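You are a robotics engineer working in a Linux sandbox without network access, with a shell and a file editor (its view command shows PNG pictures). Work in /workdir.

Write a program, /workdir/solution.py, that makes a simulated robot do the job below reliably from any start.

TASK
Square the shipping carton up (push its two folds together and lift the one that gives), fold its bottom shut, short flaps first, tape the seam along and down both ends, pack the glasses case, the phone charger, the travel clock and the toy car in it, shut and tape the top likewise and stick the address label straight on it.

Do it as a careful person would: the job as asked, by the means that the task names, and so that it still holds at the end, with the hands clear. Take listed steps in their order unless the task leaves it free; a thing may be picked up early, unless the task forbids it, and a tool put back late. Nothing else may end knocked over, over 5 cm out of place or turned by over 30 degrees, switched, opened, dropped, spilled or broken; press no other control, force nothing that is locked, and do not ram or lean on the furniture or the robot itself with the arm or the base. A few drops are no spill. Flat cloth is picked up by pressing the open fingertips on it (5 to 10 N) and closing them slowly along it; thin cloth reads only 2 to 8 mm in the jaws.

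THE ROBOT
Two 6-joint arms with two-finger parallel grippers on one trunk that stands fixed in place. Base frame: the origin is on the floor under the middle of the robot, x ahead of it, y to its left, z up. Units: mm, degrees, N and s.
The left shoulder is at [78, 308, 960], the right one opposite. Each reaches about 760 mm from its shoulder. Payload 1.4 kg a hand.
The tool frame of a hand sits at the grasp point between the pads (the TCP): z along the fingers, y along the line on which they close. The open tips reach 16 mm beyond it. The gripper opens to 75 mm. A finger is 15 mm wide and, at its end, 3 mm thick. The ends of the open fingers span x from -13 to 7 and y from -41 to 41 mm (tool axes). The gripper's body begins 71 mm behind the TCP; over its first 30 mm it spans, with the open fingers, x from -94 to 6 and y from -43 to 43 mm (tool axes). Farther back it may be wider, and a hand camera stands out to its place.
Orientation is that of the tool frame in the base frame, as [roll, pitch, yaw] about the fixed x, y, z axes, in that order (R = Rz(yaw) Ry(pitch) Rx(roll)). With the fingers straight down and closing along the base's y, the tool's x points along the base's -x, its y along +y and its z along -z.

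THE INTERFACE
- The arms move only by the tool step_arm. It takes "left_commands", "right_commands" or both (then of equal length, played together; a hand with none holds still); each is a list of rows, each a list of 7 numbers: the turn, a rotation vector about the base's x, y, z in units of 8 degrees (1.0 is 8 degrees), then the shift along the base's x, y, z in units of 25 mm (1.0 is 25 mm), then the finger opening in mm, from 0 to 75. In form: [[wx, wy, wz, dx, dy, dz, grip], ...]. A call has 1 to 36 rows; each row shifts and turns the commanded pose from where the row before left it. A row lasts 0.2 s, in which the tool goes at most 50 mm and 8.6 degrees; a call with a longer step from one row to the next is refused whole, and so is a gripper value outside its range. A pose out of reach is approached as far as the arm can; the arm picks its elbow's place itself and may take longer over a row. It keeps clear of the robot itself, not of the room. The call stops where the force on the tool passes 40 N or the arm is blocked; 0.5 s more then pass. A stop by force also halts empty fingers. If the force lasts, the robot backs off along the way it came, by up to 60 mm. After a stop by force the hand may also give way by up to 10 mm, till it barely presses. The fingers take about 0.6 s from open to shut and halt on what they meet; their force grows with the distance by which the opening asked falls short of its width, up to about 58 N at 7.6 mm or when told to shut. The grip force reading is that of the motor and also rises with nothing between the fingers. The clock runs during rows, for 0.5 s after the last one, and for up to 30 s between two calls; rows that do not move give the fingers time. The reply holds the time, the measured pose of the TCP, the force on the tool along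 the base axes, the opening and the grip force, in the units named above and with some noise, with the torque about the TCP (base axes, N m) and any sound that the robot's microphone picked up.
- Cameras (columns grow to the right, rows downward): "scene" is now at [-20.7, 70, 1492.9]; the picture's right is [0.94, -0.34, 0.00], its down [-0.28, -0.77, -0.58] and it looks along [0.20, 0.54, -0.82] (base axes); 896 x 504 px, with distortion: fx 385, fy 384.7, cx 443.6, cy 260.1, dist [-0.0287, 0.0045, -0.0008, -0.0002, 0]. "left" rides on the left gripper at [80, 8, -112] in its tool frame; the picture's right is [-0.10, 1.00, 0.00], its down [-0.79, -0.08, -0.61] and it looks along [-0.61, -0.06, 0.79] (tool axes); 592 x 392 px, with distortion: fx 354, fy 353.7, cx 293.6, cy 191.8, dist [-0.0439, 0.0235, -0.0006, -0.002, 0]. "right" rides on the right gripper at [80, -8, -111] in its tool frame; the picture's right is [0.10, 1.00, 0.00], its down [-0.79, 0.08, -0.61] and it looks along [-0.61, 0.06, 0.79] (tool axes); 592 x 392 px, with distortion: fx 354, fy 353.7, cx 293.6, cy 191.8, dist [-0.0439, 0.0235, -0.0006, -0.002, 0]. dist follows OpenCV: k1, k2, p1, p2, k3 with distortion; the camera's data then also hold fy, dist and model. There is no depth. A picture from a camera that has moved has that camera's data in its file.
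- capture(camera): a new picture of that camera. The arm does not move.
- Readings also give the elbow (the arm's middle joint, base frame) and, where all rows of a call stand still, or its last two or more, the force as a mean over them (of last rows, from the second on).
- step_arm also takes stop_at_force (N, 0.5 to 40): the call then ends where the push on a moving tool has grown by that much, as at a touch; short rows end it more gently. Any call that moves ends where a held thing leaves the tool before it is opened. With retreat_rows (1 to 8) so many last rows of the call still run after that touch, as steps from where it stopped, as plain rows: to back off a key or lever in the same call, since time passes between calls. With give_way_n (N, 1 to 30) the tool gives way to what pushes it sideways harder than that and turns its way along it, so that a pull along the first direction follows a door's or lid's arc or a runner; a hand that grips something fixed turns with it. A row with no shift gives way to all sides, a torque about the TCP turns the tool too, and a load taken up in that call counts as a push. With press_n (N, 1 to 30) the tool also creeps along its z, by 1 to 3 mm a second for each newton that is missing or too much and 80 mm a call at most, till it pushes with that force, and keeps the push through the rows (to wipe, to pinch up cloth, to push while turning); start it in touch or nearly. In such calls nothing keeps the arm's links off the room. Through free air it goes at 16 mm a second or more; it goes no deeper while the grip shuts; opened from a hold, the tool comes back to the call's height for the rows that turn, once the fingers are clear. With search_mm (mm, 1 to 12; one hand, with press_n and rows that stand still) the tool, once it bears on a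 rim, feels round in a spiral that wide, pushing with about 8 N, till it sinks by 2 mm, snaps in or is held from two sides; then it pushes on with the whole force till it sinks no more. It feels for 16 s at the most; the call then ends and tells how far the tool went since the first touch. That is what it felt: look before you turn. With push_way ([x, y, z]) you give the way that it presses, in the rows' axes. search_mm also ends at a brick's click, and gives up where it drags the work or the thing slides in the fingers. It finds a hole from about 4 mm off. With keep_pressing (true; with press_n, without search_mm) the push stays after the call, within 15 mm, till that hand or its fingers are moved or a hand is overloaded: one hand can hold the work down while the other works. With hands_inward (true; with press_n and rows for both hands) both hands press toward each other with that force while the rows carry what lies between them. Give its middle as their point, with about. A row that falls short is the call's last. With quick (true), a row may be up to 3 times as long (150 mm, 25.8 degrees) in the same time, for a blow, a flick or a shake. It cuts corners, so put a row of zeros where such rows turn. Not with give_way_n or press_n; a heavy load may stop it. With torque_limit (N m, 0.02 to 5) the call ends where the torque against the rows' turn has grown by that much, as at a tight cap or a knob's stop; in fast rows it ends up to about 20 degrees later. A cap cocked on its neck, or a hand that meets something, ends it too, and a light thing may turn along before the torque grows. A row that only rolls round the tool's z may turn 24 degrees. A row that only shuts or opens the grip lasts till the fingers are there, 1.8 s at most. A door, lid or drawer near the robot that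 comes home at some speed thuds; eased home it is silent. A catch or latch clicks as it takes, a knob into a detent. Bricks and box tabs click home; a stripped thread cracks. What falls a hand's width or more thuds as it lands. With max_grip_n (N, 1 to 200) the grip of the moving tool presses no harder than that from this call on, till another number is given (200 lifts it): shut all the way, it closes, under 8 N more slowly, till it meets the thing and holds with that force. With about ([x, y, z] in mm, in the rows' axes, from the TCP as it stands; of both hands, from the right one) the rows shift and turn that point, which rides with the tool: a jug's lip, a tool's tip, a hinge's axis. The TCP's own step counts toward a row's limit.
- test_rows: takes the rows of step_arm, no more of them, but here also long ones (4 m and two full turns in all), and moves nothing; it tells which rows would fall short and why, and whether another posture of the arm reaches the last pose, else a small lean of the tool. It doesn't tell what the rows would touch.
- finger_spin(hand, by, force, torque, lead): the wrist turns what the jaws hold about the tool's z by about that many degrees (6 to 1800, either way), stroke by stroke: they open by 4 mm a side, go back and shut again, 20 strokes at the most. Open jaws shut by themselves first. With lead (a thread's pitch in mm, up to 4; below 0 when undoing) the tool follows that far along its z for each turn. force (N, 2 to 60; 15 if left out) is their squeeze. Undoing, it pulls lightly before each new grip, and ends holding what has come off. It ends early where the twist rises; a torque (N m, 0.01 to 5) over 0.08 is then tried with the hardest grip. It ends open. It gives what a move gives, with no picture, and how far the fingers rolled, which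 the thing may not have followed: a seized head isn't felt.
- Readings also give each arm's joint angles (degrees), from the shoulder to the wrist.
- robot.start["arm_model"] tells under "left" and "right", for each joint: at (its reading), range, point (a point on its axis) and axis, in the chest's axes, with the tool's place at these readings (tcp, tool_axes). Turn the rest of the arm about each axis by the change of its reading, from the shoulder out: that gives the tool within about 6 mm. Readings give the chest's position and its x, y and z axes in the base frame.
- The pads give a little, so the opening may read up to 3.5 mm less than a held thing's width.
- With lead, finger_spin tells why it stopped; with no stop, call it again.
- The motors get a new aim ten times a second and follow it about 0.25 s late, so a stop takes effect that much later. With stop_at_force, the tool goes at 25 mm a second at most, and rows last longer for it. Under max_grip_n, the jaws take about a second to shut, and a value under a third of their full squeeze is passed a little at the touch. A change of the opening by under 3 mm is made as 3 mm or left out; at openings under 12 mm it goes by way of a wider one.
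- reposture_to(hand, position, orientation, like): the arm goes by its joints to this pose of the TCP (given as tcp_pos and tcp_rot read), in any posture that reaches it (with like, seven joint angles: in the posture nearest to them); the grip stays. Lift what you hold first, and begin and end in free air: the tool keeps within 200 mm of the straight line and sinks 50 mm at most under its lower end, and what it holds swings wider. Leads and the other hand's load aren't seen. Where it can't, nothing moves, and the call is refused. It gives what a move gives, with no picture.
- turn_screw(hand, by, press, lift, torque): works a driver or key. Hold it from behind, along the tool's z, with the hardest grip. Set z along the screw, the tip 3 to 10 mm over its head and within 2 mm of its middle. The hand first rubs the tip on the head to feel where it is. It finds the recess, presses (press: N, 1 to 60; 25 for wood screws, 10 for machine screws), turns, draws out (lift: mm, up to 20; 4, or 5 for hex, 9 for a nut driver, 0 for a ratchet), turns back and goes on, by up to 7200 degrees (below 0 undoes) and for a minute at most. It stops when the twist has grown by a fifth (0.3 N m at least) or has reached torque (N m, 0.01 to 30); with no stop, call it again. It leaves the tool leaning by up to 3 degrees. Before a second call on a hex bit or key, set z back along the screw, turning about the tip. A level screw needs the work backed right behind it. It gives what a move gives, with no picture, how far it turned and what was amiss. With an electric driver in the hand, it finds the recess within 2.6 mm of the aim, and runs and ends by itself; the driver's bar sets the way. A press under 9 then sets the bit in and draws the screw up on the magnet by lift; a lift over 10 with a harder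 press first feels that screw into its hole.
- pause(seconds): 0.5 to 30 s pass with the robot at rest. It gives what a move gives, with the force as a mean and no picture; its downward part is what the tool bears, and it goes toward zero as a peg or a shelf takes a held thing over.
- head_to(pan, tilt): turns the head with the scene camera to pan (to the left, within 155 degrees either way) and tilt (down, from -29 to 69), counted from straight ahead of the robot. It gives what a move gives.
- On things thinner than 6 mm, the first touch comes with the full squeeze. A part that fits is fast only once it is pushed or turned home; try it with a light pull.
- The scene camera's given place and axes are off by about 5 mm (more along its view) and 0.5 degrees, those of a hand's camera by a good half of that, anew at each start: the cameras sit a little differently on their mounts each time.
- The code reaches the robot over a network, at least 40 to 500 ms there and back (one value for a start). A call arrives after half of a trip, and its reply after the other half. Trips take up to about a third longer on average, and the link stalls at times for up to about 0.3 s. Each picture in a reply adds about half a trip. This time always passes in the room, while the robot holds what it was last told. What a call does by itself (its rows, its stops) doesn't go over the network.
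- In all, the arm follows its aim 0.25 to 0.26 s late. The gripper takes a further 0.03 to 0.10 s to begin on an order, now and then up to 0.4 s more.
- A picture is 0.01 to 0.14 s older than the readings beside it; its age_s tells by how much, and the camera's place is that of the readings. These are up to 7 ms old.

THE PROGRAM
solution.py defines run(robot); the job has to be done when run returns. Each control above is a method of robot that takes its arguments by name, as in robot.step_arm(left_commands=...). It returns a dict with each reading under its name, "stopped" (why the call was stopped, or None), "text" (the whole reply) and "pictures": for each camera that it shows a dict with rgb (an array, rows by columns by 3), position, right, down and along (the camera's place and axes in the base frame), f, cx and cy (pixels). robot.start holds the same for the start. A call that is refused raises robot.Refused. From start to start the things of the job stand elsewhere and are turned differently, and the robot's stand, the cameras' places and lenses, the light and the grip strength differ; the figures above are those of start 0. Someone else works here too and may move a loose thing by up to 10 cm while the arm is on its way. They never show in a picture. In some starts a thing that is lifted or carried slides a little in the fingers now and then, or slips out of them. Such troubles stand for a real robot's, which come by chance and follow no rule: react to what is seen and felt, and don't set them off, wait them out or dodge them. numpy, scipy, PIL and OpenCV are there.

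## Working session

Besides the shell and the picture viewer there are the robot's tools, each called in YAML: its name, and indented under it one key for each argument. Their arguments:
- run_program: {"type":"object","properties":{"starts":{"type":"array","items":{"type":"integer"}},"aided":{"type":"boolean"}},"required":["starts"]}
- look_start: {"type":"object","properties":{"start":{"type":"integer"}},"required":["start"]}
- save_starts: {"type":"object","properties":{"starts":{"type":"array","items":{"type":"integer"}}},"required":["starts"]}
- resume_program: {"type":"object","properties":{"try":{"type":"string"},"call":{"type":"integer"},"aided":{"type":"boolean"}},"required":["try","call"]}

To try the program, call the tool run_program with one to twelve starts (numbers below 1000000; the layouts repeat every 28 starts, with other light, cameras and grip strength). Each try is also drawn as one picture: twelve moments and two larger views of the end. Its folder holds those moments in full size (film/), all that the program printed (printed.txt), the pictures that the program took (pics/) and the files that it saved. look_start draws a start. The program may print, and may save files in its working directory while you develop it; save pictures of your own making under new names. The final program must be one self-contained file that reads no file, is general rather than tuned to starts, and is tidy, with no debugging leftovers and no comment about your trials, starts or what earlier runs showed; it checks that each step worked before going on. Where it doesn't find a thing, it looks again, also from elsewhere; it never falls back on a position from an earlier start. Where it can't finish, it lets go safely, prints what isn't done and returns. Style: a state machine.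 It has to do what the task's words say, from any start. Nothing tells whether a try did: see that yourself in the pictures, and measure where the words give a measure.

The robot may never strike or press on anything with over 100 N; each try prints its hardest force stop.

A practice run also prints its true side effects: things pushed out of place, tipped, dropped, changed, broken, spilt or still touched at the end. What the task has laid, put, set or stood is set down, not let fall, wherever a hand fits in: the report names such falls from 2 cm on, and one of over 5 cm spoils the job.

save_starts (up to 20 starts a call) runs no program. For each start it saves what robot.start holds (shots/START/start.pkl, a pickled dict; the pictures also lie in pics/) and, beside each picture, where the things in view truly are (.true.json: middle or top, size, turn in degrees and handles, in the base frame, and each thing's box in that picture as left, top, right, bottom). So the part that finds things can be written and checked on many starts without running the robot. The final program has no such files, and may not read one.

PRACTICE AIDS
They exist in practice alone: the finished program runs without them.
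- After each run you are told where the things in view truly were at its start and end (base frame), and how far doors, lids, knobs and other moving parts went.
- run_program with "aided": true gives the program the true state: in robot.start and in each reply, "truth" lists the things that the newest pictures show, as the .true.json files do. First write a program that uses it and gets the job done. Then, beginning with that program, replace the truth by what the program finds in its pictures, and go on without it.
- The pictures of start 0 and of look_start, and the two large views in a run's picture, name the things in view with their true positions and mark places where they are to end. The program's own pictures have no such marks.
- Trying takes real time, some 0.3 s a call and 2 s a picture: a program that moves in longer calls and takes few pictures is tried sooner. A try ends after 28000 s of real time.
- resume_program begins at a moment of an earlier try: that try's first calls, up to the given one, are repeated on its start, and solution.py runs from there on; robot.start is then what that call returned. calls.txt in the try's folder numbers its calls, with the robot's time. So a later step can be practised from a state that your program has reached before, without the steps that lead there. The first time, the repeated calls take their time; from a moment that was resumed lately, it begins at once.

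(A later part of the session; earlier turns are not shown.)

```bash
cd /workdir && wc -l src/*.py && tail -40 /tmp/m1.txt && tail -40 /tmp/m2.txt; ps aux | grep mock | head
```

```text
  187 src/a_maths.py
  418 src/b_arms.py
   83 src/c_plan.py
  271 src/d_sight.py
  274 src/e_things.py
  363 src/f_moves.py
  432 src/g_job.py
    3 src/z_run.py
 2031 total
  NOWAY [ -5. -30.  80.  50.  90.   0.] 82@38 [ 71.  35. 128. -20. 155.  64.] 10@26 [ -5. -30.  80.  50.  90.  -0.] [ -8.  56.  77.  63.  23. -84.]
1 |su 13 |to 25 |fsf >(437 -44 -62) 25 22 |flf 22 |t 25 25 25 25 25 |t >(524 -20 -34) 15 >(524 -20 -34) 25 25 25 25 22 22 |to >(502 -33 -64) 25 25 |to 25 |p 25 20 |p 25 >(516 -58 -35) 25 12 |p 25 12 |p 25 19 |fsf >(457 -70 -50) 25 22 |flf 25 |t 25 25 25 25 25 |t >(524 -16 -29) 10 >(524 -16 -29) 25 25 25 25 25 25 |sl 25 20 |sl 24 sim 999 cpu 255
  NOWAY [ -5. -30.  80.  50.  90.   0.] 82@38 [ 67.  30. 135. -18. 155.  66.] 12@1 [ -5. -30.  80.  50.  90.   0.] [ -0.  42. 107.   8.  24. -47.]
  NOWAY [ 74.  53.  83.  47. 158. 111.] 14@0 [ -5. -30.  80.  50.  90.   0.] 82@38 [ -7.  63.  65.  67.  22. -95.] [ 74.  53.  83.  47. 158. 111.]
  NOWAY [ 74.  53.  83.  47. 158. 111.] 14@0 [ -5. -30.  80.  50.  90.   0.] 82@38 [ -5. -30.  80.  50.  90.   0.] [ 74.  53.  83.  47. 158. 111.]
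  NOWAY [ 74.  73.  44.  58. 164.  -6.] 19@0 [ -5. -30.  80.  50.  90.   0.] 82@38 [22. 33. 77. 55. 84. 48.] [ 74.  73.  44.  58. 164.  -6.]
2 |su 17 |to 25 |fsf >(443 0 -57) 25 22 |flf 23 |t 25 25 25 25 25 |t >(487 16 -37) 16 >(487 16 -37) 25 25 25 25 25 25 |to >(482 32 -61) 25 25 |to 25 |p 25 12 |p 25 >(453 -49 -5) 25 25 |p 25 20 |p 25 16 |fsf >(463 -13 -51) 25 22 |flf 25 |t 25 25 25 20 20 |t >(494 100 -26) 16 >(494 100 -26) 25 25 25 25 25 25 |sl 24 20 |sl 25 sim 981 cpu 232
15 |su >(468 179 -74) SETBACK the hands cannot shift the carton ['square_up', 'make_room', '_s', 'shift_carton'] sim 4 cpu 15
22 |su >(448 -125 -84) 25 16 |to 24 |fsf 22 |flf >(421 -57 -59) 25 24 |t 25 25 25 25 25 |t >(442 -54 -45) 12 >(442 -54 -45) 25 25 25 25 22 22 |to >(444 -56 -69) 25 25 |to 25 |p 25 15 |p 25 17 |p 25 >(427 -85 -16) 25 19 |p 25 24 |fsf >(434 -69 -48) 25 22 |flf 25 |t 25 25 25 25 25 |t >(406 -148 -78) 25 >(406 -148 -78) 25 25 25 25 21 21 |sl 25 15 |sl 25 sim 964 cpu 286
23 |su 17 |to 25 |fsf 14 |flf >(422 -35 -60) 18 24 |t 25 25 25 25 25 |t >(487 16 -37) 11 >(487 16 -37) 25 25 25 25 25 25 |to >(496 -3 -68) 25 25 |to 25 |p 25 13 |p 25 >(467 -86 -24) 25 18 |p 25 17 |p 25 19 |fsf >(437 -126 -57) 25 22 |flf 25 |t 25 25 25 25 25 |t >(506 -61 -34) 21 >(506 -61 -34) 25 25 25 25 25 25 |sl 25 15 |sl 25 sim 967 cpu 255
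agent    11051  0.0  0.0   4320  2656 ?        S    04:22   0:00 grep mock
```

```bash
cd /workdir && cat src/g_job.py | head -520
```

```text
# ---------------------------------------------------------------- the job

PATIENCE = 5                                     # setbacks in a row, after which the job is given up


class Job:
    """The state machine. Each state looks, acts, checks what came of it and returns the next state."""

    def __init__(self, robot):
        self.robot = robot
        self.body = Body(robot)
        self.eyes = Eyes(robot, self.body)
        self.things = {}                         # what is on the table, by name
        self.intended = None                     # the carton as the step under way is to leave it
        self.gun_rest = None                     # where the tape gun belongs
        self.strips = 0                          # of tape; a seam takes two
        self.packed = []
        self.label = None                        # as it lies on the carton
        self.smoothed = False
        self.setbacks = 0

    def run(self):
        state, in_a_row = self.next_state(), 0
        while state:
            if in_a_row >= PATIENCE or self.setbacks >= 5 * PATIENCE:
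                return self.give_up()
            try:
                state()
                in_a_row, state = in_a_row * (state == self.recover), self.next_state()
            except (Setback, self.robot.Refused) as setback:
                print(f'{state.__name__}: {setback}')
                in_a_row, state, self.setbacks = in_a_row + 1, self.recover, self.setbacks + 1

    def next_state(self):
        """The first step that is not done yet."""
        if not self.things:
            return self.look_round
        carton = self.things['carton']
        due = ((self.calibrate, not self.eyes.calibrated),
               (self.square_up, carton.lying and carton.corner < 45),
               (self.tip_over, carton.lying or (self.strips == 2 and not any(carton.lower))),
               (self.pack, self.strips == 2 and len(self.packed) < len(GOODS)),
               (self.fold_short_flaps, min(carton.upper[::2]) < 50),
               (self.fold_long_flaps, min(carton.upper[1::2]) < 33),
               (self.tape, self.strips < 4),
               (self.stick_label, not self.label),
               (self.smooth_label, not self.smoothed))
        return next((state for state, is_due in due if is_due), None)

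    def not_done(self):
        carton = self.things.get('carton')
        steps = (('squaring the carton up', not carton or carton.corner < 45),
                 ('shutting and taping its bottom', self.strips < 2),
                 *((f'packing the {name}', name not in self.packed) for name in GOODS),
                 ('shutting and taping its top', self.strips < 4),
                 ('sticking the label on', not self.smoothed))
        return [step for step, is_open in steps if is_open]

    def obstacles(self, *spared):
        return sum((thing.bulk for name, thing in self.things.items() if name not in spared), TRUNK)

    def room(self, ways, *spared):
        return least(plan(self.body, self.obstacles('carton', *spared), ways))

    def plan(self, ways, *spared):
        chosen = plan(self.body, self.obstacles('carton', *spared), ways)
        if least(chosen) < SCANT:
            raise Setback('the hands have no room')
        return chosen

    def gaps_round(self, carton, places):
        """At each place (x, y, yaw), how far the carton keeps from other things and its middle part from the edge."""
        table, obstacles = self.things['table'], self.obstacles('carton')
        outline = np.unique((replace(carton, centre=NONE, yaw=0).blocks.balls(45) / 5).round() * 5, axis=0)
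        for place in places:
            balls = carried(outline, on_table(place), rot(Z, place[2]))
            yield min(obstacles.gaps(balls).min(), inside_edge(table, 0.55 * on_table(place) + 0.45 * balls[:, :3]))

    def best_spot(self, carton, steps, *spared):
        """Where the carton leaves the hands most room for the first of some steps, and if possible for the rest."""
        obstacles, rng = self.obstacles('carton', *spared), np.random.default_rng(self.setbacks)

        def merit(spot, gap=AMPLE):
            merits = (least(plan(self.body, obstacles, ways_at(spot), 3), 'merit') for ways_at in steps)
            first = min(next(merits), gap + 6, 20)
            later = [np.clip(one, -12, 16) for one in merits] if first > 0 else [-12] * len(steps[1:])
            return first + 0.3 * sum(later)

        def rated(places, count):
            free = ((gap, place) for gap, place in zip(self.gaps_round(carton, places), places) if gap > SCANT)
            return [(merit(carton.at(place), gap) - norm((place - carton.place) / (60, 60, 25)) - 3, place)
                    for gap, place in itertools.islice(free, count)]

        spots = rated(rng.uniform((340, -200, -140), (600, 280, 10), (3000, 3)), 45) + [(merit(carton), carton.place)]
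        for spread in (40, 25, 15, 8):
            spots = sorted(spots, key=lambda spot: -spot[0])[:spread // 8]
            centres = rng.choice([place for _, place in spots], 200)
            spots += rated(rng.normal(centres, (spread, spread, spread / 3)), 14)
        return carton.at(max(spots, key=lambda spot: spot[0])[1])

    def approach(self, **aims):
        for hand, aim in aims.items():
            self.body.arms[hand].grip = aim.grip
        self.body.travel(self.obstacles(), **aims)
        self.body.settle(*aims, tolerance=2)
        self.eyes.view()

    def put_back(self, hand):
        """Set what a hand holds down where it belongs."""
        arm = self.body.arms[hand]
        above, grasp = arm.load.way_back
        self.approach(**{hand: above.by(grip=0)})
        self.body.go(step=6, **{hand: grasp.by(grip=0)})
        self.things[arm.load.thing.name], arm.load = arm.load.thing, Load()
        self.body.go(step=10, **{hand: [grasp.by(grip=0)] * 3 + [grasp, above]})

    def begin(self, ways):
        """Plan a step and bring the hands to its beginning; tell the rest of their paths."""
        paths = {hand: choice.aims for hand, choice in self.plan(ways).items()}
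        self.approach(**{hand: path[0] for hand, path in paths.items()})
        return {hand: path[1:] for hand, path in paths.items()}

    def perform(self, ways, intended, lead=None):
        """Do something to the carton, and see what has become of it."""
        paths = self.begin(ways)
        self.intended = intended
        (lead or partial(self.body.go, step=8, turn=4))(**paths)
        return self.find_carton()

    def find_carton(self):
        """Look at the carton: first where it is meant to be and where it was, then ever more widely."""
        guesses, fits = [guess for guess in (self.intended, self.things['carton']) if guess], []
        self.body.travel(self.obstacles('carton') + guesses[0].blocks, **self.parked())
        view = self.eyes.view()
        for radius, turn, enough in ((36, 12, 0.75), (110, 42, 0.55), (200, 90, 0.5)):
            fits += [match_carton(view, guess, radius, turn) for guess in guesses]
            carton, share = max(fits, key=lambda fit: evidence(view, cardboard(view), fit[0].blocks))
            if share > enough:
                self.things['carton'], self.intended = carton, None
                return carton
        raise Setback('the carton is not to be seen')

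    def parked(self, *hands):
        return {hand: self.body.arms[hand].posture(PARKED) for hand in hands or HANDS}

    def look_closely(self, name, hand):
        """Look at a thing from just above it; if it is not there, look for it from farther off."""
        for _ in range(3):
            thing = self.things[name]
            self.begin(peering(hand, thing.blocks.centre[0], self.things['carton']))
            view = self.eyes.view(hand)
            score, thing = search(view, thing, CUES[name](view), [thing.centre], 21, thing.yaw + np.arange(-30, 31, 6), 3)
            if score > 0.45:
                self.things[name] = thing
                return view
            self.park()
            view = self.eyes.view()
            self.things[name] = search(view, thing, CUES[name](view), [thing.centre], 130, range(0, 360, 8), 4)[1]
        raise Setback(f'the {name} is not to be seen')

    def shift_carton(self, goal):
        """Take the carton to a goal, or by one hold to a place from which that is easier."""
        carton, rng = self.things['carton'], np.random.default_rng(self.setbacks)

        def is_free(begin, end):
            gaps = list(self.gaps_round(carton, np.linspace(begin, end, 9)))
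            return min(gaps) >= min(gaps[0] - 2, SCANT)

        def way_left(place):
            return norm((goal.place - place) * (1, 1, 3)) + 300 * (not is_free(place, goal.place))

        shares = rng.uniform(0, 1, (150, 1))
        places = goal.place + shares * (carton.place - goal.place + rng.normal(0, (60, 60, 10), (150, 3)))
        places = [place for place in (goal.place, *places)
                  if abs(place[2] - carton.yaw) <= 100 and is_free(carton.place, place)]
        for place in sorted(places, key=way_left)[::3]:
            stop = replace(carton, corner=goal.corner).at(place)
            ways = means_of_moving(carton, stop)
            if ways and self.room(ways) >= SCANT:
                return self.perform(ways, stop)
        raise Setback('the hands cannot shift the carton')

    def make_room(self, steps, *spared):
        """Shift the carton, if need be, to where the hands have room for the next steps; tell where it is then."""
        def room(spot):
            return self.room(steps[0](spot), *spared)

        carton = self.things['carton']
        if room(carton) < ENOUGH:
            goal = self.best_spot(carton, steps, *spared)
            wanted = np.clip(room(goal) - 3, SCANT, ENOUGH - 1)
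            for _ in range(5):
                if room(carton) >= wanted or norm((goal.place - carton.place) * (1, 1, 2)) < 3:
                    break
                carton = self.shift_carton(goal)
        return carton

    def park(self, *hands):
        self.body.travel(self.obstacles(), **self.parked(*hands))

    def viewpoints(self, hand, target, distances, tilt):
        """Free postures in which a hand's camera looks at a point."""
        arm, rng, postures = self.body.arms[hand], np.random.default_rng(0), []
        for _ in range(500):
            R = rot(heading(rng.uniform(0, 360)), rng.uniform(0, tilt)) @ axes(-Z, heading(rng.uniform(0, 360)))
            R = R @ axes(CLEAR_SIGHT, X).T
            postures.append(arm.joints(Aim(target, R, CAMERA_AT + CLEAR_SIGHT * rng.uniform(*distances))))
        postures = np.array(postures)
        free = self.body.clearance(self.obstacles(), **{hand: postures}).min(axis=1) > 40
        return postures[free & (joint_room(postures) > 8)]

    def look_round(self):
        self.robot.head_to(pan=self.robot.start['head pan, tilt'][0], tilt=52)
        self.park()
        view = self.eyes.view()
        self.things = {name: thing for name, (score, thing) in survey(view).items()}

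    def calibrate(self):
        carton, shots = self.things['carton'], [('scene', self.eyes.raw('scene'))]
        for hand in HANDS:
            postures, chosen = self.viewpoints(hand, carton.centre, (250, 370), 45), []
            for _ in range(10):
                unlike = [norm((postures - q) * (1, 1, 1, 1, 1.5, 0.6)) for q in chosen or [postures.mean(axis=0)]]
                chosen.append(postures[np.min(unlike, axis=0).argmax()])
            for q in sorted(chosen, key=lambda q: q[5]):
                self.body.travel(self.obstacles(), **{hand: self.body.arms[hand].posture(q)})
                shots.append((hand, self.eyes.raw(hand)))
            self.park(hand)
        self.things['carton'], shares = self.eyes.calibrate(shots, carton)
        view = self.eyes.view()
        for name in self.things.keys() - {'carton'}:
            thing = self.things[name]
            self.things[name] = search(view, thing, CUES[name](view), [thing.centre], 30, thing.yaw + vec(-2, 0, 2), 3)[1]
        self.gun_rest = self.things['gun']

    def square_up(self):
        ways_at = partial(squaring, table=self.things['table'], obstacles=self.obstacles('carton'))
        carton, body = self.make_room([ways_at, lambda spot: tipping(spot.opened(75))]), self.body
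        (aside, lean, twist), stance = (choice.numbers for choice in self.plan(ways_at(carton)).values())
        u, v, _ = carton.R.T

        def hold_down(first_depth, depth, *attitude):
            body.reach(left=pin(carton, first_depth, aside, *attitude).by(left_level), step=8, tolerance=0.9)
            body.reach(left=pin(carton, depth, aside, *attitude).by(left_level), step=5, tolerance=0.9)
            body.go(left=body.left.aim.by(-Z * 3, push=PIN + v * 2))

        def swing(corners, force):
            body.go(step=7, right=[on_fold(carton, corner, force, *stance).by(right_level) for corner in corners])

        before, beside = pin(carton, -14, aside), on_fold(carton, 0, 0, *stance).by(u * 16)
        self.approach(left=before.by(Z * 25), right=beside.by(Z * 25))
        levels = body.feel(-Z, left=before.by(-Z * BOARD), right=beside.by(-Z * 2))
        left_level, right_level = levels['left'] + Z * 3.3, levels['right'] + Z
        body.reach(right=beside.by(right_level))
        if carton.corner < 5:
            hold_down(-14, 5)
            swing((0, 5, 15, 22), 4)
            swing((12, 5, 0), 1)
            body.go(right=beside.by(right_level))
            body.go(left=body.left.aim.by(Z * 5 - v * 5, push=NONE))
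        hold_down(0, lean / 4 + 2, lean, twist)
        self.intended = carton.opened(78)
        swing((0, 5, 15, 35), 4)
        self.eyes.view('left'), self.eyes.view('right'), self.eyes.view()
        swing(range(45, 151, 15), 2.5)
        body.go(step=6, right=[on_fold(carton, corner, 0, *stance).by(u * (150 - corner) * 0.4)
                               for corner in range(150, 70, -15)])
        body.go(step=8, left=[body.left.aim.by(Z * 8, push=NONE), pin(carton, -10, aside, lean, twist).by(Z * 30)])
        if self.find_carton().corner < 45:
            raise Setback('the carton has fallen flat again')

    def tip_over(self):
        carton = self.make_room([tipping, lambda spot: (folding_short if spot.lying else tipping)(spot.tipped())])
        if self.perform(tipping(carton), replace(carton, corner=90).tipped()).lying == carton.lying:
            raise Setback('the carton has not turned over')

    def fold_short_flaps(self):
        carton = self.things['carton']
        if abs(carton.corner - 90) > 3:
            carton = self.shift_carton(self.best_spot(replace(carton, corner=90), [folding_short]))
        carton = self.make_room([folding_short, lambda spot: folding_long(with_flaps(spot, short=84)), taping])
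        if abs(carton.corner - 90) > 3:
            raise Setback('the carton is out of square')
        carton = self.perform(folding_short(carton), with_flaps(replace(carton, corner=90), short=84), self.body.insist)
        if min(carton.upper[::2]) < 50:
            raise Setback('a short flap still stands up')

    def fold_long_flaps(self):
        carton = self.make_room([folding_long, taping])
        carton = self.perform(folding_long(carton), with_flaps(carton, long=46), self.body.insist)
        if min(carton.upper[1::2]) < 33:
            raise Setback('a long flap still stands up')

    def take_gun(self):
        """Pick the tape gun up; tell how its handle sits in the jaws."""
        body = self.body
        self.look_closely('gun', 'left')
        above, grasp = self.plan(fetching(self.things['gun']), 'gun')['left'].aims
        way_back = self.plan(fetching(self.gun_rest), 'gun')['left'].aims
        self.approach(left=above)
        self.eyes.view('left')
        body.reach(left=grasp, step=12)
        body.set_grip(left=0)
        if not 15 < body.left.width < 30:
            raise Setback('the hand has missed the tape gun')
        seat = handle_end(self.eyes.view('left'))
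        del self.things['gun']
        body.left.load = replace(GUN, thing=self.gun_rest, way_back=way_back)
        body.go(left=above.by(grip=0), step=8)
        return seat

    def tape(self):
        carton, body = self.make_room([taping]), self.body
        seat = self.take_gun()
        self.begin(taping(carton))
        droop = handle_end(self.eyes.view('left')) - seat
        if not -3 < droop < 8:
            raise Setback('the tape gun has slid in the fingers')
        gun, holder = (choice.aims for choice in self.plan(taping(carton, droop)).values())
        self.intended = with_flaps(carton, short=90, long=90)
        body.go(right=holder[1:5], step=6)
        body.reach(left=gun[5], step=8)
        body.go(left=gun[6:], right=holder[6:], step=6, turn=3)
        self.park('right')
        self.put_back('left')
        carton = self.find_carton()
        if min(carton.upper[1::2]) < 78:
            raise Setback('the tape does not hold the flaps')
        carton, view = with_flaps(carton, short=90, long=90), self.eyes.view()
        self.things['carton'] = carton
        on_top = tape_shows(view, on_seam(carton, np.arange(-95, 6, 10)[:, None], 0), carton.R[:, 1])
        on_end = tape_shows(view, on_seam(carton, -LENGTH / 2 - BOARD, np.arange(-35, -14, 5)[:, None]), carton.R[:, 1])
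        if not on_top.all() or on_end.mean() < 0.5:
            raise Setback('the tape has not stuck all the way')
        self.strips += 1
        if self.strips % 2:
            self.things['carton'] = carton.end_for_end()

    def pack(self):
        body = self.body
        waiting = [name for name in GOODS if name not in self.packed]
        name = waiting[0]

        def ways_at(spot, k=0):
            others = sum((self.things[other].bulk for other in waiting[k + 1:]), self.things['tray'].bulk)
            return packing(spot, self.things[waiting[k]], others, self.packed + waiting[:k])

        def check_hold():
            if abs(body.right.width - GOODS[name].width) > 9:
                raise Setback(f'the {name} is not in the hand')

        view = self.look_closely(name, 'right')
        if name == 'charger':
            self.things[name] = max((self.things[name].moved(NONE, turn) for turn in (0, 180)), key=partial(prong_lines, view))
        carton = self.make_room([partial(ways_at, k=k) for k in range(len(waiting))], 'tray', *waiting)
        hover, pick, place, within, above = self.plan(ways_at(carton), 'tray', *waiting)['right'].aims
        self.approach(right=hover)
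        self.eyes.view('right')
        body.reach(right=pick, step=12)
        body.set_grip(GENTLE, right=0)
        check_hold()
        good = self.things.pop(name)
        body.right.load = Load(0.7, place.at, carried(good.bulk.balls(15), -pick.tcp @ pick.R, pick.R.T), good, (hover, pick))
        body.go(right=pick.by(Z * 25, grip=0), step=10)
        self.approach(right=above.by(grip=0))
        self.eyes.view('right')
        body.go(right=[within.by(grip=0), place.by(grip=0)], step=10, rest=2)
        check_hold()
        if body.right.miss()[2] > 15:
            raise Setback('the hand does not get down into the carton')
        body.right.load = Load()
        self.packed.append(name)
        body.set_grip(right=body.right.width + 11)
        body.go(right=[within.by(grip=None), above.by(grip=None)], step=14)
        self.find_carton()

    def stick_label(self):
        body, label = self.body, self.things['label']
        if dot(self.things['feeder'].centre - label.centre, label.R[:, 1]) < 0:
            self.things['label'] = label = label.moved(NONE, 180)
        carton = self.make_room([partial(labelling, label=label)], 'label')
        self.look_closely('label', 'right')
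        chosen = self.plan(labelling(carton, self.things['label']), 'label')
        (before, hold, lifted, above, laid, away), (waiting, *_, press) = chosen['right'].aims, chosen['left'].aims
        self.approach(right=before)
        body.reach(right=hold, step=8)
        body.set_grip(right=0)
        label = self.things.pop('label')
        body.right.load = Load(0, NONE, carried(label.blocks.balls(15), -hold.tcp @ hold.R, hold.R.T), label, (lifted, hold))
        body.go(right=lifted, step=4)
        self.approach(right=above)
        self.eyes.view('right')
        body.reach(right=above.by(Z * -25), step=6, tolerance=2)
        body.go(right=laid, step=6)
        self.eyes.view()
        self.approach(left=waiting)
        body.go(left=[press.by(Z * 6, push=NONE), press], step=8)
        body.right.load = Load()
        body.go(right=[laid.by(grip=away.grip), away], step=4)
        body.go(left=waiting)
        carton = self.find_carton()
        view = self.eyes.view()
        score, self.label = scan(view, whiteness(view), label_on(carton, 0, 0), 80, carton.yaw + np.arange(45, 136, 3), 3)

    def smooth_label(self):
        self.perform(smoothing(self.label), None)
        self.smoothed = True

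    def recover(self):
        """Get the hands free and clear, and see how things stand."""
        for hand, arm in self.body.arms.items():
            if arm.load.weight and arm.width < 8:
                self.things[arm.load.thing.name] = replace(arm.load.thing, centre=on_table(arm.here().point))
                arm.load = Load()
            if not arm.load.thing and arm.width > arm.grip + 1:
                self.body.move(**{hand: arm.here().by(grip=min(75, arm.width + 25))})
        self.body.back_off(self.obstacles())
        for hand, arm in self.body.arms.items():
            if arm.load.thing:
                self.park(OTHER[hand])
                self.put_back(hand)
        if self.things:
            self.find_carton()

    def give_up(self):
        with suppress(Setback, self.robot.Refused):
            self.recover()
        for hand, arm in self.body.arms.items():
            if arm.load.thing:
                self.body.set_down(hand)
        self.body.back_off(self.obstacles())
        print('Not done:', ', '.join(self.not_done()))
```

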